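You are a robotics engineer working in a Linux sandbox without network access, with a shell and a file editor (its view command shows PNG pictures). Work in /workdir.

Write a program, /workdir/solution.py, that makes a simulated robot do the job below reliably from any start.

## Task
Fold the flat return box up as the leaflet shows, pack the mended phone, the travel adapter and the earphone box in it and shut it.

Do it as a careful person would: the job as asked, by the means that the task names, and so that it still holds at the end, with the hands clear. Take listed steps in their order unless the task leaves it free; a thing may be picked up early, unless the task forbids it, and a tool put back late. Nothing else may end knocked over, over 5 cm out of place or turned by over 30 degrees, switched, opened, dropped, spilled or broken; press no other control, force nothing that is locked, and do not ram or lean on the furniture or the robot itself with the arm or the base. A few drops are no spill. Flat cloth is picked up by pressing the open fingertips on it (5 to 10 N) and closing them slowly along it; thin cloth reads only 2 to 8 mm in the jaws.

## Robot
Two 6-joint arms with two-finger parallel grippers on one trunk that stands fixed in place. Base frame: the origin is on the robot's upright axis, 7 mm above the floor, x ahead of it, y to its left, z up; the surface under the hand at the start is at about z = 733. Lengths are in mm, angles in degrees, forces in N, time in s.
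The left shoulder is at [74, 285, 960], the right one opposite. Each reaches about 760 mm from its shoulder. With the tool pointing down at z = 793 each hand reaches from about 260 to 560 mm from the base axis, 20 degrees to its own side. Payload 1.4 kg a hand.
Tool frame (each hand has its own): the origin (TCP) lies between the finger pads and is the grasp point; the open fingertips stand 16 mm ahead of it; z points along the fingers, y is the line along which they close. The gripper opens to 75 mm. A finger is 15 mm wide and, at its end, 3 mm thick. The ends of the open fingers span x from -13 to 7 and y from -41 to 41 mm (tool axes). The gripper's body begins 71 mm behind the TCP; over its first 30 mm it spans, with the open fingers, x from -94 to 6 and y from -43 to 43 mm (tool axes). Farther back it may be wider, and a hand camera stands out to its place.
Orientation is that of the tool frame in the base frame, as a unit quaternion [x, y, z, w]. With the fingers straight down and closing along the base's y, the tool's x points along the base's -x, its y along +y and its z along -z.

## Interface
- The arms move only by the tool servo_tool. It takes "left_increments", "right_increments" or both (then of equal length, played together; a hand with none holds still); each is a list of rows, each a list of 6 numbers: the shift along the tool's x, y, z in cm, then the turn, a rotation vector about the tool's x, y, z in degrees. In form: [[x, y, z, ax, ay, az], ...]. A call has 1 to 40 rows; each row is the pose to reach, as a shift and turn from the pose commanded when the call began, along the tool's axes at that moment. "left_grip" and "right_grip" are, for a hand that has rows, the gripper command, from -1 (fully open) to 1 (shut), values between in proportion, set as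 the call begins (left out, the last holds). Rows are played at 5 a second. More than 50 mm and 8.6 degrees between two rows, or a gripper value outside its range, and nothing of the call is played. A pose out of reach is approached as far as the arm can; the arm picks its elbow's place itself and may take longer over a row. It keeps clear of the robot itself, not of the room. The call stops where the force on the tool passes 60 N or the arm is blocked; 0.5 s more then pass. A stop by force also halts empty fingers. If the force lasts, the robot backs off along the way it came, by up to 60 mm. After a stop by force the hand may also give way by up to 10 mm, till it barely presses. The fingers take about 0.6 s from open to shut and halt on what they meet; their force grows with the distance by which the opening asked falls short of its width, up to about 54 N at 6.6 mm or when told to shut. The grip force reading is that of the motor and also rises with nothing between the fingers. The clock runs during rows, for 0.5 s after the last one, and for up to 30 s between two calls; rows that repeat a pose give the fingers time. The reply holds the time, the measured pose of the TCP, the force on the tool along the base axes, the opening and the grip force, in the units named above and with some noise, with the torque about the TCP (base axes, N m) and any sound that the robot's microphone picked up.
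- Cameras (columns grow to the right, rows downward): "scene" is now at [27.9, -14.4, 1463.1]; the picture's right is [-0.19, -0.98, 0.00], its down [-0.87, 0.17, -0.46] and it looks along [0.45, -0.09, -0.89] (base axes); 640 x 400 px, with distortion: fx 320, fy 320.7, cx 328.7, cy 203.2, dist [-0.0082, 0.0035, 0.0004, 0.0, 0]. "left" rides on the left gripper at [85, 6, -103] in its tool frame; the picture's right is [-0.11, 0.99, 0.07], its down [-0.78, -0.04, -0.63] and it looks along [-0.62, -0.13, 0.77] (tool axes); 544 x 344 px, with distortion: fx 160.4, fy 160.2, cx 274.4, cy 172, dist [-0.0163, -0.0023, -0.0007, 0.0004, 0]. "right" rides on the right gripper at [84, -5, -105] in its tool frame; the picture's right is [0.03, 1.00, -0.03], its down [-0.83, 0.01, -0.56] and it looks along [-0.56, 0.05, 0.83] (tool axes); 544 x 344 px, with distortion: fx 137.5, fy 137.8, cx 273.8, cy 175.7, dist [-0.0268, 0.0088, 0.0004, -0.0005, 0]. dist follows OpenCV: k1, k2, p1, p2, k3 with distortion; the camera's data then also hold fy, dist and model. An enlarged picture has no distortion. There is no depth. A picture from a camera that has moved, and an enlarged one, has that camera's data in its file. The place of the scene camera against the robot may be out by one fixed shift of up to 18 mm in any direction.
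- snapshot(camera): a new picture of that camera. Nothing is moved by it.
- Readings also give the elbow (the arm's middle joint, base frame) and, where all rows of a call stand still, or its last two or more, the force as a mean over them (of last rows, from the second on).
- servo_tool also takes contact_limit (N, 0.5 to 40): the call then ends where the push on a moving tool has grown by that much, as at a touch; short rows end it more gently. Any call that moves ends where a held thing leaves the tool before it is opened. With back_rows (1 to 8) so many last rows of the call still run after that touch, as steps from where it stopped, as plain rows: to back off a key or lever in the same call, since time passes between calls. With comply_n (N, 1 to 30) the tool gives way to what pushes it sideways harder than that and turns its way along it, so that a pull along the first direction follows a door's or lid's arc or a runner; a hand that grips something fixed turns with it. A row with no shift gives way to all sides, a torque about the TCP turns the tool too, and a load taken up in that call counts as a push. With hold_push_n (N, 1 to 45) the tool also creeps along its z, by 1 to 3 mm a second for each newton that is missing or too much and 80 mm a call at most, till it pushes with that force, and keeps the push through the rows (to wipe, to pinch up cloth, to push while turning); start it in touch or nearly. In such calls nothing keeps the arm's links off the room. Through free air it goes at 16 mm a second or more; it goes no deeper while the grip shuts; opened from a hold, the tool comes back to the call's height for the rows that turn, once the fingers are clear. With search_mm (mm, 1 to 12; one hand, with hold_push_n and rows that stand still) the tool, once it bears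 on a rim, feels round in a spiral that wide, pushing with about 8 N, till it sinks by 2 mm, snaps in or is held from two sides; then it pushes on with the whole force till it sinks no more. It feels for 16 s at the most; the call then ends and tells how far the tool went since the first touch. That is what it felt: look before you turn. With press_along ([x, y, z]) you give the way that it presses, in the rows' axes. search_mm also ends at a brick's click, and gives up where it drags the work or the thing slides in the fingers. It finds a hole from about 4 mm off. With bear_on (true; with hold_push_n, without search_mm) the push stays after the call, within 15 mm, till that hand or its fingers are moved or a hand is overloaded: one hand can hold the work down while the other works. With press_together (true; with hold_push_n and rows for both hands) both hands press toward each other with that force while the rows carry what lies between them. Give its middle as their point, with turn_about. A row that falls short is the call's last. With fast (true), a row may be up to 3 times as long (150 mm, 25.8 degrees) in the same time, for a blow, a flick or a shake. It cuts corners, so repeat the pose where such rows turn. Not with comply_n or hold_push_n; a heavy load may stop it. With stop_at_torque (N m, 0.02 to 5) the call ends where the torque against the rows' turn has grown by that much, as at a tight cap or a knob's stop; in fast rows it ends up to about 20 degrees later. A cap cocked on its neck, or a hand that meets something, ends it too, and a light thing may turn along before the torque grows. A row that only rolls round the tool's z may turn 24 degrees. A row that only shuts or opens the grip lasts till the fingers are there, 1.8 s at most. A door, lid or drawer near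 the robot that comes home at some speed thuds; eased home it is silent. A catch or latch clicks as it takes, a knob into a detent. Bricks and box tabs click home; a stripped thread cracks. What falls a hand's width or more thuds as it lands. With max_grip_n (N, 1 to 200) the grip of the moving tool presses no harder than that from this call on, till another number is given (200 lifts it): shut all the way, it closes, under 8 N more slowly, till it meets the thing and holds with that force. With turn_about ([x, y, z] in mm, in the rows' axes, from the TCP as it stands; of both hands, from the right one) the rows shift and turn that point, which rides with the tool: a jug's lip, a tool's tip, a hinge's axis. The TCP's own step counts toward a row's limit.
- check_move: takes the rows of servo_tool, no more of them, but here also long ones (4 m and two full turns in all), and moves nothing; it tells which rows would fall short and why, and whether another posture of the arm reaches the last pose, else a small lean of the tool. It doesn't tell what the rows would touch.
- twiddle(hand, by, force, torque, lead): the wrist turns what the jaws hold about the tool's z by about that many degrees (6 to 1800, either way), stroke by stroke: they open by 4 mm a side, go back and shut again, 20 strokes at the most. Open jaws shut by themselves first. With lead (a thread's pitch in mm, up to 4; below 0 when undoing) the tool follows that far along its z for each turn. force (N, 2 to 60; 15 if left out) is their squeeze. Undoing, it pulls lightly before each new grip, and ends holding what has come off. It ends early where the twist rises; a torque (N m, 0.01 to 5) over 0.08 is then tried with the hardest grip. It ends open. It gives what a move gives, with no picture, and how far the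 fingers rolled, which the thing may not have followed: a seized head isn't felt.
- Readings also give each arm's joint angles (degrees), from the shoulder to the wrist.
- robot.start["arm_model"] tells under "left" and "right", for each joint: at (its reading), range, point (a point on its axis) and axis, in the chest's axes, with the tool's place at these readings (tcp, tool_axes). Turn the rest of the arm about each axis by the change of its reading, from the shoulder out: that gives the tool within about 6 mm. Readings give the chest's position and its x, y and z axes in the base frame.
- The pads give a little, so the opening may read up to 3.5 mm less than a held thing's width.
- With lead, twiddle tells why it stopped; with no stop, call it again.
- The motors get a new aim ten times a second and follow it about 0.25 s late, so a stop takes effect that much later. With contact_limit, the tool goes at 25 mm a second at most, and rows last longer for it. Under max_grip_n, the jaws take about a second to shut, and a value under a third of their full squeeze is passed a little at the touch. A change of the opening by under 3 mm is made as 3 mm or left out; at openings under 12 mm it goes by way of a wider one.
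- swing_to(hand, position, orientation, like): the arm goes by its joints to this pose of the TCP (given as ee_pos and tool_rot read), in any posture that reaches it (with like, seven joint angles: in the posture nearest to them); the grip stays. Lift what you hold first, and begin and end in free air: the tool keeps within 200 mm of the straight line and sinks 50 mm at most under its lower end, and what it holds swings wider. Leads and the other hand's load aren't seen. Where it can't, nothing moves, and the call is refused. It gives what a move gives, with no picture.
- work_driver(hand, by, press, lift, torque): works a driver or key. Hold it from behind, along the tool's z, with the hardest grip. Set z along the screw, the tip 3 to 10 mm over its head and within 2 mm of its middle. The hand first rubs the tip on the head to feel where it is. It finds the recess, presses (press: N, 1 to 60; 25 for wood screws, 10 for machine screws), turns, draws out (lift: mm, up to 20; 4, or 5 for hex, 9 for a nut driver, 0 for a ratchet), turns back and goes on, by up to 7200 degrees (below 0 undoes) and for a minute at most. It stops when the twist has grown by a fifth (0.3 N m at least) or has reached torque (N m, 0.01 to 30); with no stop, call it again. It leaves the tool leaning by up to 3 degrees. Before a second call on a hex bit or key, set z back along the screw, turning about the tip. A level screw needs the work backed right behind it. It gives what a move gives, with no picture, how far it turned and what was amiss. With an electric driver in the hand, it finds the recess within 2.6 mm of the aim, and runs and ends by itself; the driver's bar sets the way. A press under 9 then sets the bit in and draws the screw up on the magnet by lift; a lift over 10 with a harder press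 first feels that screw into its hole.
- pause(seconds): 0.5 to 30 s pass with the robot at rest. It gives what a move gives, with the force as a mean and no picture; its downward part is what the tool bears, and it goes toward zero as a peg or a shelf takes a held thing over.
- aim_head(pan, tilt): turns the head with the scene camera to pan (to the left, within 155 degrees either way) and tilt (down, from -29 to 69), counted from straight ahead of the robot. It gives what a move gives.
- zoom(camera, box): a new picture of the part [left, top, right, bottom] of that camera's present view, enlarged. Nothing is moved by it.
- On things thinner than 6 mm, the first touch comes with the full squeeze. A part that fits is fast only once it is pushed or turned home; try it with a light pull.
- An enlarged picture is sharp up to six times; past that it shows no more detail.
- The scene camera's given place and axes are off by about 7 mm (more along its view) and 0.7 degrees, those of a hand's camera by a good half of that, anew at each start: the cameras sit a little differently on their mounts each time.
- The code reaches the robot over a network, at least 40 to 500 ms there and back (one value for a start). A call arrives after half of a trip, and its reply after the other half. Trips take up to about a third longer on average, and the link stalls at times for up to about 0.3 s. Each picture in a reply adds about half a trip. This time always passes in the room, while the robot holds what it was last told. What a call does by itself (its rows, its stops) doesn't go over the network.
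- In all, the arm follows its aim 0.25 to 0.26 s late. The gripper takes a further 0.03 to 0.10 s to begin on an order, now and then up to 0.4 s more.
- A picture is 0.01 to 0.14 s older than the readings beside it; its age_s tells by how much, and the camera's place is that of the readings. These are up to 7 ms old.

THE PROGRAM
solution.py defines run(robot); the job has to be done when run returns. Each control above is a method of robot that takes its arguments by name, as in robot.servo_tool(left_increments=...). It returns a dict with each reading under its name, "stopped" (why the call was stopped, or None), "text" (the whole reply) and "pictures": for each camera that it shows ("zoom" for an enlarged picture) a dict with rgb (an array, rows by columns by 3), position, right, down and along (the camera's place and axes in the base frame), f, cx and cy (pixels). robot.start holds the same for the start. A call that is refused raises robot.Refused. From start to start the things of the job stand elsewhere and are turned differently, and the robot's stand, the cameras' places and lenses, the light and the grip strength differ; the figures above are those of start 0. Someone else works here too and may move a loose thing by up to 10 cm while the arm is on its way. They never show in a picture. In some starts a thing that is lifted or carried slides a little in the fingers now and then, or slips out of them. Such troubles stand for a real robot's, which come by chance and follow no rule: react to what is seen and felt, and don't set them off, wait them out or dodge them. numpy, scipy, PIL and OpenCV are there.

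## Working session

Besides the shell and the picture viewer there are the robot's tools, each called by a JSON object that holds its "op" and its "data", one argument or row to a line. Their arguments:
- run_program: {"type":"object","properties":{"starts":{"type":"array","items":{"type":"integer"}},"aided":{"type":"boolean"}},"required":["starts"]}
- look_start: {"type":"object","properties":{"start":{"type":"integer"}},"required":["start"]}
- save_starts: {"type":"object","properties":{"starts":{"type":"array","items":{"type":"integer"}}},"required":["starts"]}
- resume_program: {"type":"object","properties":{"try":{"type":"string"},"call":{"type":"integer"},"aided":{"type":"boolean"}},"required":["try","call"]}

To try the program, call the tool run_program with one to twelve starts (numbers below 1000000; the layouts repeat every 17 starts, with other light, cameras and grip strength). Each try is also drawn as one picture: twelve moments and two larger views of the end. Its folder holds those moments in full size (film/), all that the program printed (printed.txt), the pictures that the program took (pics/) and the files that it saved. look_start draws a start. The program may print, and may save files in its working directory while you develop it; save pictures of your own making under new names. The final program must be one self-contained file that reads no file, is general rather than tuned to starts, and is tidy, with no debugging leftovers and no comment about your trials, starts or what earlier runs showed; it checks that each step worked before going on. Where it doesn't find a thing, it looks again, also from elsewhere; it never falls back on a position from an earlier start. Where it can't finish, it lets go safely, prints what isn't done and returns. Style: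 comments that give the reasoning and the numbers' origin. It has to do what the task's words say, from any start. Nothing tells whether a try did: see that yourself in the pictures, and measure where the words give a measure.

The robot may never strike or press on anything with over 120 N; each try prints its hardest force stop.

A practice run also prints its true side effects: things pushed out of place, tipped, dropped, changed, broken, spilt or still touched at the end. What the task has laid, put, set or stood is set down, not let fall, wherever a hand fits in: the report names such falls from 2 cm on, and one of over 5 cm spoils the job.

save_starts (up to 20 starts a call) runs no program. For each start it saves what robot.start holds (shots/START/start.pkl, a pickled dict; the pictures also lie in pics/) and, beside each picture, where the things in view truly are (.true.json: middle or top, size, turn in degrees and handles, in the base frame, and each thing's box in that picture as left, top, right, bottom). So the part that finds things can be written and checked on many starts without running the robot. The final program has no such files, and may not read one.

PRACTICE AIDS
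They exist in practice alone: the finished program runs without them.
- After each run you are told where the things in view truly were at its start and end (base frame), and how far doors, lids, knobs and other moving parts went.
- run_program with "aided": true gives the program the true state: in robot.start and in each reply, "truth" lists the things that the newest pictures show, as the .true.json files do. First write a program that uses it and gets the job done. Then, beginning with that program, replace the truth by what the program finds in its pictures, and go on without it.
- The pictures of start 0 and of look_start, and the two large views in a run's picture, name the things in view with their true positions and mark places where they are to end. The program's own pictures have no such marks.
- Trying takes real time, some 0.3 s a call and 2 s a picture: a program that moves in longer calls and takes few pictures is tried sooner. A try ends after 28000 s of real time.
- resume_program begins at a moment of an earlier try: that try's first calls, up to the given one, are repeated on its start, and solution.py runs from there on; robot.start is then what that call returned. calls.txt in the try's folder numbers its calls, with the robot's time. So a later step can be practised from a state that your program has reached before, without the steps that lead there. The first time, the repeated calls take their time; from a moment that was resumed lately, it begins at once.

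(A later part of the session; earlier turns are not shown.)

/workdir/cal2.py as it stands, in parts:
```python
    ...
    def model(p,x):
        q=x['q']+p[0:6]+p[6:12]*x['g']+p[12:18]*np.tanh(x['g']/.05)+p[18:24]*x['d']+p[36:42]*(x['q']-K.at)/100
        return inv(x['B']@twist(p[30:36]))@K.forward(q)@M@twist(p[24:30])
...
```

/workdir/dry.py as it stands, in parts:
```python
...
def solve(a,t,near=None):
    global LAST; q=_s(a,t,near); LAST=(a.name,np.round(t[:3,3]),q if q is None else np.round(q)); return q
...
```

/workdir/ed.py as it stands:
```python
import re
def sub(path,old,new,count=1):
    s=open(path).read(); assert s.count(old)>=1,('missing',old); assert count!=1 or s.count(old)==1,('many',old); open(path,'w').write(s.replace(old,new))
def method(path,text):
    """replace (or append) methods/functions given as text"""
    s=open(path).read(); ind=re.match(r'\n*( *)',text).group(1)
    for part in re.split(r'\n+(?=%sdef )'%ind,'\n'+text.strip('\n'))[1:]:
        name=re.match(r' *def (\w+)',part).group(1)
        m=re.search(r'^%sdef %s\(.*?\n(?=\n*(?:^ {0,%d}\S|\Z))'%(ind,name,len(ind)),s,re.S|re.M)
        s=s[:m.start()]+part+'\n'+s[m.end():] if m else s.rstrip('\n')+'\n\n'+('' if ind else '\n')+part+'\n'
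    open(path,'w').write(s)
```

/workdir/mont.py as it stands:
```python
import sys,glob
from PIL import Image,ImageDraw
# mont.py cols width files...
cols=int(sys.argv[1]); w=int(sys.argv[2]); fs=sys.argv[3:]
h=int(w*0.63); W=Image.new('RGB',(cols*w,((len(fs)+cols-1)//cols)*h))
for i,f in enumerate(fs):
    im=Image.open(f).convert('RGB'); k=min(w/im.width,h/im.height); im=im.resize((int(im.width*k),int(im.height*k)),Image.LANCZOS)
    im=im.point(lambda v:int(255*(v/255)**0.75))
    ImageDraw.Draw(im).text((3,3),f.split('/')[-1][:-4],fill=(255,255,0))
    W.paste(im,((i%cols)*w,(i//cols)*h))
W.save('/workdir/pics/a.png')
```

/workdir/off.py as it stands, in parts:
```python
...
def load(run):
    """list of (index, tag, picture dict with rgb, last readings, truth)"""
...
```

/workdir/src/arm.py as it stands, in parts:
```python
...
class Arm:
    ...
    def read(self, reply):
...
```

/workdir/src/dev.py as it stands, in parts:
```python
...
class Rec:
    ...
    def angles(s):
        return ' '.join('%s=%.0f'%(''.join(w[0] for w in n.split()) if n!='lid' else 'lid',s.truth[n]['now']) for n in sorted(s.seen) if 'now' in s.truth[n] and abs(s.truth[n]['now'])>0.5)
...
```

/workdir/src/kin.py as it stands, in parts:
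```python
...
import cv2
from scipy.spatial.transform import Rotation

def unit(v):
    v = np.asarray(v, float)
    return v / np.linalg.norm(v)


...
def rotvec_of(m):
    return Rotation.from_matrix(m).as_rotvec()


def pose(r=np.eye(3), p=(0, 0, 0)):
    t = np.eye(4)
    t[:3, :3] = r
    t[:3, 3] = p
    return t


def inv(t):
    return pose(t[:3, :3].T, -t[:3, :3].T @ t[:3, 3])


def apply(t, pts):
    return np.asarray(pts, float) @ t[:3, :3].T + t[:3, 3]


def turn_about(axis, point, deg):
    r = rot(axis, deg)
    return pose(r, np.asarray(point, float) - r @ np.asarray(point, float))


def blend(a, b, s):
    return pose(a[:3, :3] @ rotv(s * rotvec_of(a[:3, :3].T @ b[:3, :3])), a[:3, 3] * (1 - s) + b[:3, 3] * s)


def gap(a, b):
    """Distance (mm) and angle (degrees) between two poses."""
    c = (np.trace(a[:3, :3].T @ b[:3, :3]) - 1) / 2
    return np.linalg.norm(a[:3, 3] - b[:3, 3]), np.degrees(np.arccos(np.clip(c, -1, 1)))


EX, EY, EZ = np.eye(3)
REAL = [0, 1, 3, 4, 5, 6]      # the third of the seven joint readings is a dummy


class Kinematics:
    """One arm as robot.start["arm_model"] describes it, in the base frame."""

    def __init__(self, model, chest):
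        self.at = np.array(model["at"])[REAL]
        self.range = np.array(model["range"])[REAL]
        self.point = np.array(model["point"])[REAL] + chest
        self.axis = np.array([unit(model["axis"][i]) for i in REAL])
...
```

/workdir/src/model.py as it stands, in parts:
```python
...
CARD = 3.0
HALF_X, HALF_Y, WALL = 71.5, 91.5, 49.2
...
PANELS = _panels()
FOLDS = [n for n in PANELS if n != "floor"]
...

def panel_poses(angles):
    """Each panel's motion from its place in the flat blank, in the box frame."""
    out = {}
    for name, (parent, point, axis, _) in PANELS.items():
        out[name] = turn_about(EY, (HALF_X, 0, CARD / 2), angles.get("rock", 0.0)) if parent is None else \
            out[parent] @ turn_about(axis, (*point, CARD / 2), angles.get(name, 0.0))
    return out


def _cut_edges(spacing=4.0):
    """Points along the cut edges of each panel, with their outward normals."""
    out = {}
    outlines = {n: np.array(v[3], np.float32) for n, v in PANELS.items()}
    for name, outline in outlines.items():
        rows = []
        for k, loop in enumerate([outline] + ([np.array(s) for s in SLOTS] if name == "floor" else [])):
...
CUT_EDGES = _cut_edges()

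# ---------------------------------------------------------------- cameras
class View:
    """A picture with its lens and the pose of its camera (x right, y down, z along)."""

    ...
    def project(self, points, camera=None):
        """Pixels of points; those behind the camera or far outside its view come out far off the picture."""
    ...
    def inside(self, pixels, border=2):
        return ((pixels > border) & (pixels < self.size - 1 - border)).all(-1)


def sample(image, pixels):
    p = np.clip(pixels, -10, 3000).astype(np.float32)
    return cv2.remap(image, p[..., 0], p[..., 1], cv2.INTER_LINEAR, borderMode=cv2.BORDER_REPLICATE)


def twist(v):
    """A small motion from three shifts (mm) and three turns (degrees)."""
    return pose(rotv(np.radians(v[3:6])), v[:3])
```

{"op": "run_program", "data": {
  "starts": [19,24,27],
  "aided": true
}}

```text
start 19: the program ran to its end; ended at 8 s after 7 calls; force stops 0; side effects: none; picture: runs/047_start19/film.png
truly, at the start (base frame, mm): flat return box middle [473.0, -197.0, 738.0], turned -112.0 degrees; mended phone middle [441.0, 160.0, 746.0], turned -11.0 degrees; flat return box inside top [474.0, -197.0, 740.0], turned -112.0 degrees; travel adapter middle [414.0, -424.0, 747.0], turned -8.0 degrees; earphone box middle [538.0, -420.0, 748.0], turned 22.0 degrees; flat return box inner wall middle [332.0, -141.0, 738.0], turned to -0.0 degrees (shut 90.0, open 0.0); flat return box left front ear middle [424.0, -53.0, 738.0], turned to -0.0 degrees (shut 90.0, open 0.0); flat return box right front ear middle [339.0, -269.0, 738.0], turned to -0.0 degrees (shut 90.0, open 0.0); flat return box wall top middle [357.0, -151.0, 738.0], turned to -0.0 degrees (shut 90.0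, open 0.0); flat return box front wall middle [383.0, -161.0, 738.0], turned to -0.0 degrees (shut 90.0, open 0.0); flat return box right side middle [430.0, -305.0, 738.0], turned to 0.0 degrees (shut 90.0, open 0.0); flat return box left side middle [515.0, -89.0, 738.0], turned to 0.0 degrees (shut 90.0, open 0.0); flat return box right back ear middle [519.0, -340.0, 738.0], turned to 0.0 degrees (shut 90.0, open 0.0); blue charging lead middle [446.0, 239.0, 739.0]; flat return box back wall middle [562.0, -232.0, 738.0], turned to -0.0 degrees (shut 90.0, open 0.0); flat return box right lid wing middle [611.0, -365.0, 738.0], turned to 0.0 degrees (shut 90.0, open 0.0)
truly, at the end (base frame, mm): flat return box middle [473.0, -197.0, 738.0], turned -112.0 degrees; mended phone middle [441.0, 160.0, 746.0], turned -11.0 degrees; flat return box inside top [474.0, -197.0, 740.0], turned -112.0 degrees; travel adapter middle [414.0, -424.0, 747.0], turned -8.0 degrees; earphone box middle [538.0, -420.0, 748.0], turned 22.0 degrees; flat return box right front ear middle [339.0, -269.0, 738.0], turned to -0.0 degrees (shut 90.0, open 0.0); flat return box right side middle [430.0, -305.0, 738.0], turned to 0.0 degrees (shut 90.0, open 0.0); green charging lead middle [457.0, 357.0, 739.0]; blue charging lead middle [446.0, 239.0, 739.0]; flat return box right back ear middle [519.0, -340.0, 738.0], turned to 0.0 degrees (shut 90.0, open 0.0); flat return box inner wall middle [332.0, -141.0, 738.0], turned to -0.0 degrees (shut 90.0, open 0.0); flat return box wall top middle [357.0, -151.0, 738.0], turned to -0.0 degrees (shut 90.0, open 0.0); flat return box front wall middle [383.0, -161.0, 738.0], turned to -0.0 degrees (shut 90.0, open 0.0); wide green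 plug middle [540.0, 413.0, 741.0], turned -90.0 degrees; wide blue plug middle [531.0, 247.0, 741.0], turned -127.0 degrees; narrow green plug middle [576.0, 321.0, 741.0], turned -110.0 degrees
truly, parts that move: flat return box inner wall turns from 90 (shut) to 0 (open) degrees: -0 at the start, -0 to -0 on the way, -0 at the end; flat return box left front ear turns from 90 (shut) to 0 (open) degrees: -0 at the start, -0 to -0 on the way, -0 at the end; flat return box right front ear turns from 90 (shut) to 0 (open) degrees: -0 at the start, -0 to -0 on the way, -0 at the end; flat return box wall top turns from 90 (shut) to 0 (open) degrees: -0 at the start, -0 to -0 on the way, -0 at the end; flat return box front wall turns from 90 (shut) to 0 (open) degrees: -0 at the start, -0 to -0 on the way, -0 at the end; flat return box right side turns from 90 (shut) to 0 (open) degrees: 0 at the start, 0 to 0 on the way, 0 at the end; flat return box left side turns from 90 (shut) to 0 (open) degrees: 0 at the start, 0 to 0 on the way, 0 at the end; flat return box right back ear turns from 90 (shut) to 0 (open) degrees: 0 at the start, 0 to 0 on the way, 0 at the end

start 24: the program ran to its end; ended at 7 s after 7 calls; force stops 0; side effects: none; picture: runs/047_start24/film.png
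truly, at the start (base frame, mm): flat return box middle [437.0, 18.0, 733.0], turned -103.0 degrees; mended phone middle [503.0, 202.0, 740.0], turned 167.0 degrees; flat return box inside top [439.0, 18.0, 734.0], turned -103.0 degrees; travel adapter middle [687.0, -179.0, 742.0], turned -153.0 degrees; earphone box middle [605.0, -236.0, 741.0], turned -75.0 degrees; flat return box wall top middle [316.0, 47.0, 733.0], turned to -0.0 degrees (shut 90.0, open 0.0); flat return box inner wall middle [290.0, 53.0, 733.0], turned to -0.0 degrees (shut 90.0, open 0.0); flat return box front wall middle [343.0, 40.0, 733.0], turned to -0.0 degrees (shut 90.0, open 0.0); flat return box left front ear middle [369.0, 153.0, 733.0], turned to -0.0 degrees (shut 90.0, open 0.0); flat return box left side middle [464.0, 131.0, 733.0], turned to 0.0 degrees (shut 90.0, open 0.0); flat return box right front ear middle [316.0, -73.0, 733.0], turned to -0.0 degrees (shut 90.0, open 0.0); flat return box right side middle [411.0, -95.0, 733.0], turned to 0.0 degrees (shut 90.0, open 0.0); flat return box back wall middle [531.0, -4.0, 733.0], turned to -0.0 degrees (shut 90.0, open 0.0); flat return box left back ear middle [557.0, 109.0, 733.0], turned to 0.0 degrees (shut 90.0, open 0.0); blue charging lead middle [435.0, 321.0, 734.0]; flat return box right back ear middle [504.0, -117.0, 733.0], turned to 0.0 degrees (shut 90.0, open 0.0)
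truly, at the end (base frame, mm): flat return box middle [437.0, 18.0, 733.0], turned -103.0 degrees; mended phone middle [503.0, 202.0, 740.0], turned 167.0 degrees; flat return box inside top [439.0, 18.0, 734.0], turned -103.0 degrees; travel adapter middle [687.0, -179.0, 742.0], turned -153.0 degrees; earphone box middle [605.0, -236.0, 741.0], turned -75.0 degrees; green charging lead middle [430.0, 409.0, 734.0]; blue charging lead middle [435.0, 321.0, 734.0]; wide green plug middle [519.0, 489.0, 736.0], turned -80.0 degrees; wide blue plug middle [524.0, 399.0, 736.0], turned -72.0 degrees; flat return box left front ear middle [369.0, 153.0, 733.0], turned to -0.0 degrees (shut 90.0, open 0.0); narrow green plug middle [542.0, 364.0, 735.0], turned -69.0 degrees; flat return box right front ear middle [316.0, -73.0, 733.0], turned to -0.0 degrees (shut 90.0, open 0.0); narrow blue plug middle [549.0, 281.0, 735.0], turned -89.0 degrees; flat return box right side middle [411.0, -95.0, 733.0], turned to 0.0 degrees (shut 90.0, open 0.0); flat return box left side middle [464.0, 131.0, 733.0], turned to 0.0 degrees (shut 90.0, open 0.0); flat return box inner wall middle [290.0, 53.0, 733.0], turned to -0.0 degrees (shut 90.0, open 0.0)
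truly, parts that move: flat return box wall top turns from 90 (shut) to 0 (open) degrees: -0 at the start, -0 to -0 on the way, -0 at the end; flat return box inner wall turns from 90 (shut) to 0 (open) degrees: -0 at the start, -0 to -0 on the way, -0 at the end; flat return box front wall turns from 90 (shut) to 0 (open) degrees: -0 at the start, -0 to -0 on the way, -0 at the end; flat return box left front ear turns from 90 (shut) to 0 (open) degrees: -0 at the start, -0 to -0 on the way, -0 at the end; flat return box left side turns from 90 (shut) to 0 (open) degrees: 0 at the start, 0 to 0 on the way, 0 at the end; flat return box right front ear turns from 90 (shut) to 0 (open) degrees: -0 at the start, -0 to -0 on the way, -0 at the end; flat return box right side turns from 90 (shut) to 0 (open) degrees: 0 at the start, 0 to 0 on the way, 0 at the end; flat return box back wall turns from 90 (shut) to 0 (open) degrees: -0 at the start, -0 to -0 on the way, -0 at the end

start 27: the program ran to its end; ended at 9 s after 7 calls; force stops 0; side effects: none; picture: runs/047_start27/film.png
truly, at the start (base frame, mm): flat return box middle [434.0, -66.0, 748.0], turned 84.0 degrees; mended phone middle [362.0, 169.0, 755.0], turned 157.0 degrees; flat return box inside top [432.0, -66.0, 750.0], turned 84.0 degrees; travel adapter middle [319.0, -244.0, 757.0], turned -5.0 degrees; earphone box middle [388.0, -363.0, 757.0], turned 171.0 degrees; flat return box right lid wing middle [257.0, 60.0, 748.0], turned to 0.0 degrees (shut 90.0, open 0.0); flat return box right back ear middle [352.0, 60.0, 748.0], turned to 0.0 degrees (shut 90.0, open 0.0); flat return box lid middle [248.0, -45.0, 748.0], turned to -0.0 degrees (shut 90.0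, open 0.0); flat return box back wall middle [338.0, -55.0, 748.0], turned to -0.0 degrees (shut 90.0, open 0.0); flat return box lid flap middle [162.0, -36.0, 748.0], turned to -0.0 degrees (shut 90.0, open 0.0); flat return box left back ear middle [326.0, -171.0, 748.0], turned to 0.0 degrees (shut 90.0, open 0.0); flat return box left lid wing middle [233.0, -150.0, 748.0], turned to 0.0 degrees (shut 90.0, open 0.0); flat return box right side middle [447.0, 50.0, 748.0], turned to 0.0 degrees (shut 90.0, open 0.0); flat return box left side middle [421.0, -181.0, 748.0], turned to 0.0 degrees (shut 90.0, open 0.0); narrow blue plug middle [417.0, 205.0, 750.0], turned -117.0 degrees; blue charging lead middle [318.0, 275.0, 749.0]
truly, at the end (base frame, mm): flat return box middle [434.0, -66.0, 748.0], turned 84.0 degrees; mended phone middle [362.0, 169.0, 755.0], turned 157.0 degrees; flat return box inside top [432.0, -66.0, 750.0], turned 84.0 degrees; travel adapter middle [319.0, -244.0, 757.0], turned -5.0 degrees; earphone box middle [388.0, -363.0, 757.0], turned 171.0 degrees; green charging lead middle [324.0, 472.0, 749.0]; narrow green plug middle [390.0, 409.0, 750.0], turned -139.0 degrees; blue charging lead middle [318.0, 275.0, 749.0]; wide blue plug middle [417.0, 336.0, 751.0], turned -62.0 degrees; wide green plug middle [441.0, 447.0, 751.0], turned -110.0 degrees; flat return box left back ear middle [326.0, -171.0, 748.0], turned to 0.0 degrees (shut 90.0, open 0.0); flat return box left lid wing middle [233.0, -150.0, 748.0], turned to 0.0 degrees (shut 90.0, open 0.0); narrow blue plug middle [417.0, 205.0, 750.0], turned -117.0 degrees; flat return box left side middle [421.0, -181.0, 748.0], turned to 0.0 degrees (shut 90.0, open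 0.0); charger switch middle [585.0, 470.0, 809.0], slid to 0.0 (shut 0.0, open 14.0); flat return box right lid wing middle [257.0, 60.0, 748.0], turned to 0.0 degrees (shut 90.0, open 0.0)
truly, parts that move: flat return box right lid wing turns from 90 (shut) to 0 (open) degrees: 0 at the start, 0 to 0 on the way, 0 at the end; flat return box right back ear turns from 90 (shut) to 0 (open) degrees: 0 at the start, 0 to 0 on the way, 0 at the end; flat return box lid turns from 90 (shut) to 0 (open) degrees: -0 at the start, -0 to -0 on the way, -0 at the end; flat return box back wall turns from 90 (shut) to 0 (open) degrees: -0 at the start, -0 to -0 on the way, -0 at the end; flat return box lid flap turns from 90 (shut) to 0 (open) degrees: -0 at the start, -0 to -0 on the way, -0 at the end; flat return box left back ear turns from 90 (shut) to 0 (open) degrees: 0 at the start, 0 to 0 on the way, 0 at the end; flat return box left lid wing turns from 90 (shut) to 0 (open) degrees: 0 at the start, 0 to 0 on the way, 0 at the end; flat return box right side turns from 90 (shut) to 0 (open) degrees: 0 at the start, 0 to 0 on the way, 0 at the end
```

```bash
cd /workdir && ls runs/047_start19/pics | grep png | tr '\n' ' '; cat runs/047_start19/notes.txt; python3 mont.py 2 640 $(for n in 19 24 27; do ls runs/047_start$n/pics/*scene.png | sed -n 2p; done) $(ls runs/047_start27/pics/*zoom.png | tail -1)
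```

```text
000_left.png 000_right.png 000_scene.png 003_scene.png 004_zoom.png 005_zoom.png 006_zoom.png [1] [array([-35.21447635,  -2.45515107, 115.79355666,  65.7408052 ,
        89.91035738, -10.40481671]), array([-35.36046645,  -2.47407336, 115.90394974,  66.27252142,
        90.268791  , -10.6929079 ])]
```

View /workdir/pics/a.png

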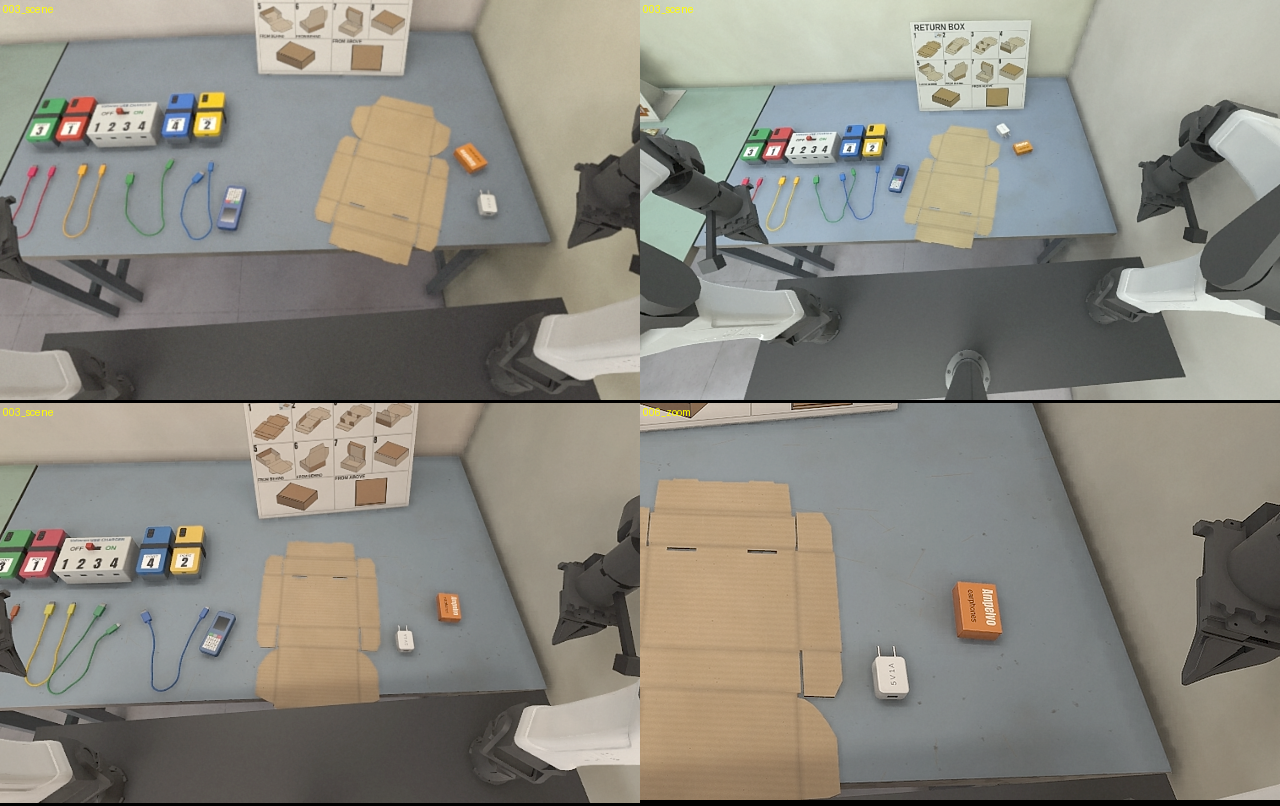

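```bash
cd /workdir && cat > t2.py <<'E'
import sys,pickle,json,glob
exec(open('src/kin.py').read()+open('src/model.py').read())
def tone(rgb):
    l=np.log(rgb+8); return np.stack([l[...,0]-l[...,2],l[...,1]-(l[...,0]+l[...,2])/2,l.mean(-1)],-1)
np.set_printoptions(precision=2,suppress=True,linewidth=200)
for n in range(17):
    s=pickle.load(open(f'shots/{n}/start.pkl','rb')); v=View(s['pictures']['scene']); T={t['name']:t for t in json.load(open(f'shots/{n}/pics/000_scene.true.json'))['things']}
    t=tone(v.rgb); X,Y=np.meshgrid(np.arange(340,720,4),np.arange(-450,450,4)); o=sample(t,v.project(np.stack([X,Y,X*0+738],-1))).reshape(-1,3)
    tab=np.median(o[(o[:,0]<np.percentile(o[:,0],35))],0)
    card=np.median(o[(o[:,0]>tab[0]+.45)&(o[:,0]<tab[0]+1.1)],0)
    r=[]
    for k in ('mended phone','travel adapter','earphone box'):
        if k in T:
            b=T[k]['box']; p=t[b[1]:b[3],b[0]:b[2]].reshape(-1,3)-tab
            if len(p)<300: r.append('-'); continue
            key={'m':-p[:,0],'t':p[:,2],'e':p[:,0]}[k[0]]; r.append(np.median(p[key>np.percentile(key,85)],0))
        else: r.append('-')
    print(n,int(v.f[0]),tab,card-tab,*r)
E
python3 t2.py; python3 - <<'E'
import cv2,numpy as np
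a=cv2.imread('/workdir/runs/047_start19/pics/005_zoom.png'); b=cv2.imread('/workdir/runs/047_start27/pics/005_zoom.png'); c=cv2.imread('/workdir/runs/047_start24/pics/004_zoom.png'); print(a.shape,c.shape)
f=lambda im,x,y:cv2.resize(im[int(y*im.shape[0])-100:int(y*im.shape[0])+100,int(x*im.shape[1])-100:int(x*im.shape[1])+100],(360,360),interpolation=cv2.INTER_CUBIC)
cv2.imwrite('/workdir/pics/a.png',np.hstack([f(a,.57,.53),f(b,.53,.66),f(c,.26,.37),f(c,.68,.2)]))
E
```

```text
0 320 [-0.14 -0.01  4.9 ] [ 0.62  0.06 -0.13] [-0.33 -0.11 -0.36] [0.24 0.02 0.35] [ 1.44  0.09 -0.36]
1 286 [ 0.05 -0.01  4.99] [ 0.56  0.11 -0.1 ] [-0.31 -0.07 -0.63] - [ 1.42  0.26 -0.67]
(397, 640, 3) (397, 640, 3)Traceback (most recent call last):
  File "/workdir/t2.py", line 14, in <module>
    b=T[k]['box']; p=t[b[1]:b[3],b[0]:b[2]].reshape(-1,3)-tab
      ~~~~^^^^^^^
KeyError: 'box'
Traceback (most recent call last):
  File "<stdin>", line 4, in <module>
  File "<stdin>", line 3, in <lambda>
cv2.error: OpenCV(4.12.0) /io/opencv/modules/imgproc/src/resize.cpp:4208: error: (-215:Assertion failed) !ssize.empty() in function 'resize'
```

View /workdir/pics/a.png

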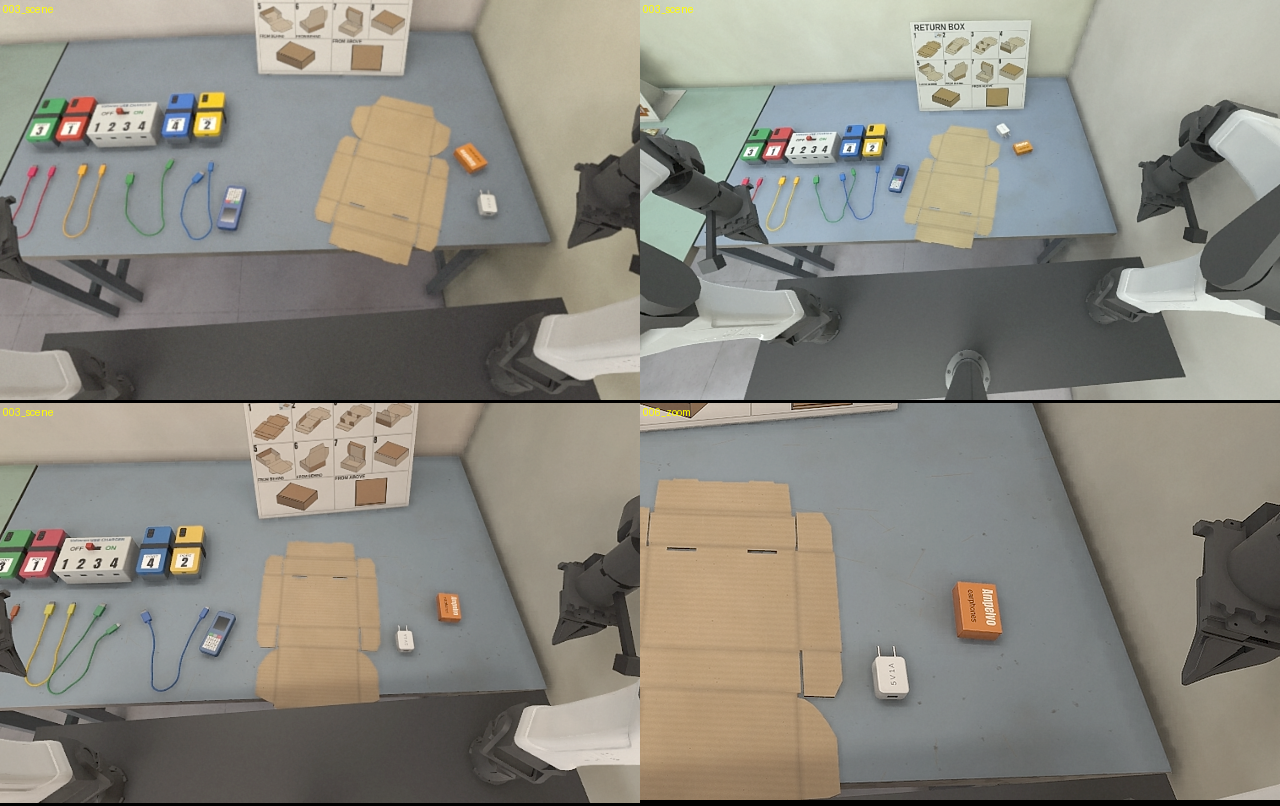

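```bash
cd /workdir && sed -i "s/if k in T:/if k in T and 'box' in T[k]:/" t2.py && python3 t2.py; python3 - <<'E'
import cv2,numpy as np
a=cv2.imread('/workdir/runs/047_start19/pics/005_zoom.png'); b=cv2.imread('/workdir/runs/047_start27/pics/005_zoom.png'); c=cv2.imread('/workdir/runs/047_start24/pics/004_zoom.png')
f=lambda im,x,y:cv2.resize(im[int(y*im.shape[0])-70:int(y*im.shape[0])+70,int(x*im.shape[1])-70:int(x*im.shape[1])+70],(340,340),interpolation=cv2.INTER_CUBIC)
cv2.imwrite('/workdir/pics/a.png',np.hstack([f(a,.57,.53),f(b,.53,.66),f(c,.26,.37),f(c,.68,.2)]))
E
```

```text
0 320 [-0.14 -0.01  4.9 ] [ 0.62  0.06 -0.13] [-0.33 -0.11 -0.36] [0.24 0.02 0.35] [ 1.44  0.09 -0.36]
1 286 [ 0.05 -0.01  4.99] [ 0.56  0.11 -0.1 ] [-0.31 -0.07 -0.63] - [ 1.42  0.26 -0.67]
2 306 [-0.17  0.07  5.03] [ 0.59  0.01 -0.15] [-0.3  -0.02 -0.69] [ 0.23 -0.02  0.27] -
3 265 [0.03 0.04 4.72] [0.62 0.07 0.08] - [0.22 0.01 0.43] [ 1.5   0.12 -0.41]
4 353 [-0.03 -0.01  4.96] [ 0.77  0.13 -0.13] - [0.25 0.01 0.27] [ 2.19  0.47 -0.55]
5 282 [-0.13 -0.01  5.22] [ 0.69  0.06 -0.22] - [0.23 0.04 0.22] [ 1.66  0.08 -0.67]
6 310 [-0.18  0.07  4.88] [0.54 0.04 0.09] [-0.38 -0.07 -0.52] [0.2  0.   0.55] [ 1.2   0.03 -0.34]
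7 298 [-0.04  0.04  4.86] [0.58 0.07 0.07] - - -
8 272 [-0.11  0.07  4.91] [ 0.55  0.07 -0.04] [-0.22 -0.04 -0.34] - [ 1.28  0.15 -0.3 ]
9 315 [-0.16 -0.06  4.67] [0.66 0.07 0.09] [-0.2  -0.1  -0.08] [0.25 0.   0.43] [ 1.93  0.35 -0.43]
10 268 [-0.05  0.01  4.81] [0.58 0.09 0.05] [-0.25 -0.07 -0.59] [0.22 0.03 0.42] [ 1.6   0.22 -0.5 ]
11 270 [-0.12  0.03  5.26] [ 0.67  0.11 -0.15] - - [ 1.85  0.31 -0.83]
12 263 [-0.22  0.03  4.86] [ 0.59  0.12 -0.05] [-0.27 -0.02 -0.43] - [ 1.58  0.31 -0.38]
13 307 [-0.2  -0.02  4.79] [0.66 0.11 0.05] [-0.24 -0.08 -0.23] [ 0.23 -0.    0.58] [ 1.86  0.37 -0.49]
14 308 [-0.17  0.05  5.11] [ 0.6   0.02 -0.1 ] [-0.42 -0.06 -0.43] [ 0.23 -0.    0.36] -
15 352 [-0.16  0.02  5.16] [ 0.57  0.03 -0.14] [-0.4  -0.06 -0.54] [0.21 0.   0.28] [ 1.32  0.01 -0.49]
16 343 [-0.05 -0.    4.87] [0.64 0.05 0.04] [-0.31 -0.13 -0.24] [ 0.23 -0.    0.44] [ 1.48  0.11 -0.27]
```

View /workdir/pics/a.png

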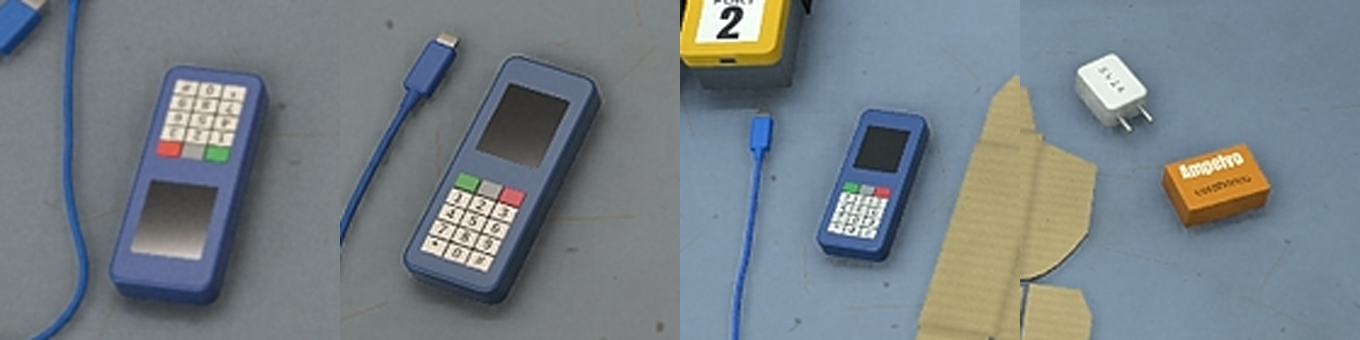

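```bash
cd /workdir && mkdir -p old && cp -r src exp dry.py old/ && PYTHONPATH=. python3 - <<'E'
from ed import *
method('src/kin.py','''
def apply(t, pts):
    """Points moved by a pose; a stack of poses gives a stack of point sets."""
    shift = t[:3, 3] if t.ndim == 2 else t[:, None, :3, 3]
    return np.asarray(pts, float) @ np.swapaxes(t[..., :3, :3], -1, -2) + shift


def turn_about(axis, point, deg):
    """The turn about a line, for one angle or an array of them (Rodrigues' formula)."""
    g = np.zeros((4, 4))
    g[:3, :3] = np.cross(np.eye(3), unit(axis))
    g[:3, 3] = -g[:3, :3] @ np.asarray(point, float)
    a = np.radians(deg)
    return np.eye(4) + np.multiply.outer(np.sin(a), g) + np.multiply.outer(1 - np.cos(a), g @ g)


def shifted(t, by):
    return pose(t[:3, :3], t[:3, 3] + by)


def flat_pose(x, y, z, yaw):
    """A level pose, or a stack of them."""
    t = turn_about((0, 0, 1), (0, 0, 0), yaw)
    t[..., 0, 3], t[..., 1, 3], t[..., 2, 3] = x, y, z
    return t


def yaw_of(t):
    return np.degrees(np.arctan2(t[1, 0], t[0, 0]))
''')
s=open('src/model.py').read(); i=s.index('\n\n# ---------------------------------------------------------------- cameras')
open('src/model.py','w').write(s[:i].rstrip('\n')+'\nCORNERS = {name: np.array([(*p, z) for p in panel[3] for z in (0, CARD)]) for name, panel in PANELS.items()}\n')
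open('src/eyes.py','w').write(s[i:]+'''

def tone_of(rgb):
    """Warmth (log red/blue), greenness and log brightness: a colour cast or the light only shifts these."""
    r, g, b = np.moveaxis(np.log(cv2.GaussianBlur(rgb, (0, 0), 0.8) + 8), -1, 0)
    return np.stack([r - b, g - (r + b) / 2, (r + g + b) / 3], -1)


def ramp(x, low, high):
    return np.clip((x - low) / (high - low), 0, 1)


def disc(radius):
    return cv2.getStructuringElement(cv2.MORPH_ELLIPSE, (2 * int(radius) + 1,) * 2)


def silhouette(shape, solids):
    """Mask of convex solids, each given by the pixels of its corners."""
    mask = np.zeros(shape, np.uint8)
    for corners in solids:
        cv2.fillConvexPoly(mask, cv2.convexHull(np.int32(np.clip(corners, -1500, 2000) * 16)), 1, shift=4)
    return mask


def masked_sum(image, mask):
    return cv2.mean(image, mask)[0] * cv2.countNonZero(mask)


def search(score, guess, bounds, rounds=45):
    """Maximise a score of many parameter sets at once; where it is indifferent, stay near the guess."""
    guess, bounds = np.array(guess, float), np.array(bounds, float)
    span = bounds[:, 1] - bounds[:, 0]

    def cost(p):
        return 60 * (((p.T - guess) / span) ** 2).sum(1) - score(p)
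    start = np.clip(guess, bounds[:, 0] + 0.01, bounds[:, 1] - 0.01)
    best = differential_evolution(cost, bounds, x0=start, popsize=10, maxiter=rounds, tol=0, mutation=(0.4, 0.9), recombination=0.8,
                                  seed=0, polish=False, vectorized=True, updating="deferred")
    return best.x, -best.fun


class Sight:
    """A picture sorted by colour against the blue-grey table, which fills much of every picture."""

    def __init__(self, view, table, card):
        self.view = view
        tone = tone_of(view.rgb)
        near = (np.abs(tone - table) < (0.11, 0.06, 0.4)).all(-1)
        self.tone = tone - (np.median(tone[near], 0) if near.mean() > 0.05 else table)
        self.warmth, green, self.light = np.moveaxis(self.tone.astype(np.float32), -1, 0)
        # Grey things (arms, floor, adapter) are about 0.22 warmer than the table, the card about 0.6.
        self.table = ramp(np.abs(self.warmth), 0.16, 0.09) * ramp(np.abs(green), 0.1, 0.05) \\
            * ramp(self.light, -0.6, -0.4) * ramp(self.light, 0.3, 0.18)
        self.card = ramp(self.warmth / card, 0.5, 0.7) * ramp(self.warmth / card, 2.1, 1.8)
        self.orange = ramp(self.warmth / card, 1.6, 1.9)
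        # What is neither may hide the card, so it hardly counts against it.
        self.evidence = np.float32(1.05 * self.card - 0.95 * self.table - 0.05)
        # The open flutes make a cut edge a dark line.
        lines = cv2.morphologyEx(self.light, cv2.MORPH_BLACKHAT, disc(5))
        self.flutes = cv2.GaussianBlur(np.float32(ramp(lines, 0.05, 0.45) * cv2.dilate(self.card, disc(3))), (0, 0), 1.5)

    def fit_box(self, box, angles, ranges, shift, turn):
        """The box's place, and the folds named in ranges, that explain the picture best; also the fit's score."""
        view, names = self.view, list(ranges)

        def place(p):
            poses = panel_poses({**angles, **dict(zip(names, p[3:]))})
            return {name: flat_pose(p[0], p[1], box[2, 3], p[2]) @ t for name, t in poses.items()}

        def score(p):
            poses = place(p)
            corners = [view.project(apply(t, CORNERS[name])) for name, t in poses.items()]
            total = np.array([masked_sum(self.evidence, silhouette(self.card.shape, c)) for c in zip(*corners)])
            for name in [n for n in names if len(CUT_EDGES.get(n, ()))]:
                t, edge = poses[name], CUT_EDGES[name]
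                points = apply(t, edge[:, :3])
                to_eye = view.pose[:3, 3] - points
                facing = (edge[:, 3:] @ np.swapaxes(t[:, :3, :3], 1, 2) * to_eye).sum(-1) / np.linalg.norm(to_eye, axis=-1)
                total += 30 * (sample(self.flutes, view.project(points)) * ramp(facing, 0.2, 0.7)).sum(1)
            return total

        guess = [box[0, 3], box[1, 3], yaw_of(box)]
        bounds = [(g - d, g + d) for g, d in zip(guess, (shift, shift, turn))] + list(ranges.values())
        p, best = search(score, guess + [angles[n] for n in names], bounds)
        return flat_pose(p[0], p[1], box[2, 3], p[2]), {**angles, **dict(zip(names, p[3:]))}, best

    def box_mask(self, box, angles):
        return silhouette(self.card.shape, [self.view.project(apply(box @ t, CORNERS[n])) for n, t in panel_poses(angles).items()])

    def misfit(self, box, angles):
        """The share of the outline that has table just inside it or card just outside."""
        mask = self.box_mask(box, angles)
        inner = cv2.erode(mask, disc(3)) - cv2.erode(mask, disc(6))
        outer = cv2.dilate(mask, disc(6)) - cv2.dilate(mask, disc(3))
        wrong = masked_sum(self.table, inner) + masked_sum(self.card, outer)
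        return (wrong + 20) / (wrong + masked_sum(self.card, inner) + 20)


BLANK_EDGES = np.vstack(list(CUT_EDGES.values()))


def blank_edges(view, camera, reach):
    """Where the flat blank's edges show within so many pixels of their predicted places."""
    points, normals = BLANK_EDGES[:, :3].copy(), BLANK_EDGES[:, 3:]
    # An edge turned away shows its upper rim; of one that faces the camera, the upper third still looks like card.
    points[:, 2] = np.where(((camera[:3, 3] - points) * normals).sum(1) > 0, 1.9, CARD)
    pixels = view.project(points, camera)
    along = view.project(points + np.cross(EZ, normals), camera) - pixels
    out = np.c_[along[:, 1], -along[:, 0]] / (np.linalg.norm(along, axis=1)[:, None] + 1e-9)
    out *= np.sign(((view.project(points + normals, camera) - pixels) * out).sum(1))[:, None]
    steps = np.arange(-reach - 3, reach + 3.01, 0.5)
    profile = sample(view.rgb, pixels[:, None] + steps[None, :, None] * out[:, None])
    warmth = profile[..., 0] - profile[..., 2]
    drop, steps = warmth[:, :-4] - warmth[:, 4:], steps[2:-2]
    rows, window = np.arange(len(points)), np.arange(-4, 5)
    peak = 4 + (drop * np.exp(-0.5 * (steps / reach) ** 2))[:, 4:-4].argmax(1)
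    weights = np.clip(drop[rows[:, None], peak[:, None] + window] - 0.2 * drop[rows, peak][:, None], 0, None)
    found = pixels + (steps[peak] + 0.5 * (weights @ window) / (weights.sum(1) + 1e-9))[:, None] * out
    bluer_outside = profile[rows, peak + 7, 2] > 1.05 * profile[rows, peak - 3, 2]
    good = view.inside(found, 4) & view.inside(pixels) & (drop[rows, peak] > 12) & bluer_outside
    return points[good], found[good], out[good]


def aim_at_blank(view, camera):
    """Turn a roughly known camera (box frame) so that the flat blank's outline falls on the card's."""
    warmth = cv2.GaussianBlur(view.rgb[..., 0] - view.rgb[..., 2], (0, 0), 2.5)
    probes = np.stack([BLANK_EDGES[::2, :3] + side * BLANK_EDGES[::2, 3:] for side in (-8, 8)])

    def contrast(candidate):
        pixels = view.project(probes, candidate)
        within, without = sample(warmth, pixels)
        return ((within - without) * view.inside(pixels).all(0)).sum()
    return max((camera @ twist(np.array([0, 0, 0, a, b, roll])) for roll in range(-6, 7, 3)
                for a in np.arange(-14, 14.1, 1.4) for b in np.arange(-11.2, 11.3, 1.4)), key=contrast)


def locate_camera(view, camera):
    """The camera's pose in the frame of the flat blank, with its covariance; None if the edges don't match."""
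    for reach in (10, 8, 5, 3, 2, 2):
        points, found, out = blank_edges(view, camera, reach)
        if len(points) < 60:
            return None

        def residuals(motion):
            return ((view.project(points, camera @ twist(motion)) - found) * out).sum(1)
        for _ in range(3):
            r = residuals(np.zeros(6))
            j = np.stack([(residuals(0.01 * e) - r) / 0.01 for e in np.eye(6)], 1)
            weight = 1 / (1 + (4 * r / reach) ** 2)
            normal = j.T @ (j * weight[:, None])
            camera = camera @ twist(-np.linalg.solve(normal + 0.01 * reach ** 2 * np.eye(6), j.T @ (weight * r)))
    # An edge is found to about half a pixel.
    return (camera, 0.25 * np.linalg.inv(normal + 1e-6 * np.eye(6))) if np.median(np.abs(r)) < 0.5 else None
''')
sub('src/kin.py',"from scipy.spatial.transform","from scipy.optimize import differential_evolution\nfrom scipy.spatial.transform")
method('src/model.py','''
def panel_poses(angles):
    """Each panel's motion from its place in the flat blank, in the box frame.

    "rock" folds the back crease the other way round: the tray tips up and the back wall stays where it is.
    """
    out = {}
    for name, (parent, point, axis, _) in PANELS.items():
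        if parent is None:
            out[name] = turn_about(EY, (HALF_X, 0, CARD / 2), angles.get("rock", 0.0))
        else:
            fold = turn_about(axis, (*point, CARD / 2), angles.get(name, 0.0))
            out[name] = fold if name == "back" else out[parent] @ fold
    return out
''')
E
cat > t3.py <<'E'
import sys,pickle,json,glob,time
exec(open('src/kin.py').read()+open('src/model.py').read()+open('src/eyes.py').read())
np.set_printoptions(precision=1,suppress=True,linewidth=200)
def load(f):
    d=json.load(open(f[:-4]+'.json')); d['rgb']=cv2.imread(f)[...,::-1]; return View(d)
if __name__=='__main__':
  out=[]
  for n in (19,24,27):
    v=load(f'runs/047_start{n}/pics/003_scene.png'); t=tone_of(v.rgb)
    X,Y=np.meshgrid(np.arange(340,720,4),np.arange(-450,450,4)); o=sample(t,v.project(np.stack([X,Y,X*0+738],-1))).reshape(-1,3)
    tab=np.median(o[o[:,0]<np.percentile(o[:,0],60)],0); w=o[:,0]-tab[0]; card=np.median(w[(w>.42)&(w<1.1)])
    S=Sight(v,tab,card); t0=time.time(); A={n:0. for n in FOLDS}
    R=[S.fit_box(flat_pose(430,-50,735,y),A,{},220,55) for y in (0,90,180,270)]; B=max(R,key=lambda r:r[2])[0]
    print([int(r[2]) for r in R],B[:3,3],yaw_of(B),S.misfit(B,A),time.time()-t0)
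    z=load(f'runs/047_start{n}/pics/004_zoom.png'); cam,cov=locate_camera(z,inv(B)@z.pose); B2=z.pose@inv(cam); print(B2[:3,3],np.degrees(rotvec_of(B2[:3,:3])),np.sqrt(np.diag(cov)))
    out.append(np.dstack([S.table,S.flutes,S.card])*255)
  cv2.imwrite('pics/a.png',cv2.resize(np.hstack(out),None,fx=.75,fy=.75))
E
python3 t3.py
```

```text
[15821, 13894, 14991, 14064] [ 471.4 -203.4  735. ] -21.3722757668097 0.027857506661310302 2.6579196453094482
[ 461.1 -197.1  758.2] [  0.1  -0.2 -21.5] [1.4 1.4 0.5 0.1 0.1 0.1]
[8550, 6588, 8004, 6740] [451.4  17.9 735. ] -13.063059072672795 0.01814317260627244 2.211297035217285
[446.3  17.4 744.8] [ -0.2  -0.9 -13.6] [1.4 1.1 0.5 0.1 0.1 0. ]
[16485, 13063, 17148, 13251] [454.  -63.4 735. ] 174.01817927515734 0.06966017465281275 2.605466365814209
[434.1 -63.5 767.3] [ -0.1  -0.2 173.8] [1.3 0.8 0.3 0.1 0.1 0. ][ WARN:0@8.478] global loadsave.cpp:1063 imwrite_ Unsupported depth image for selected encoder is fallbacked to CV_8U.
```

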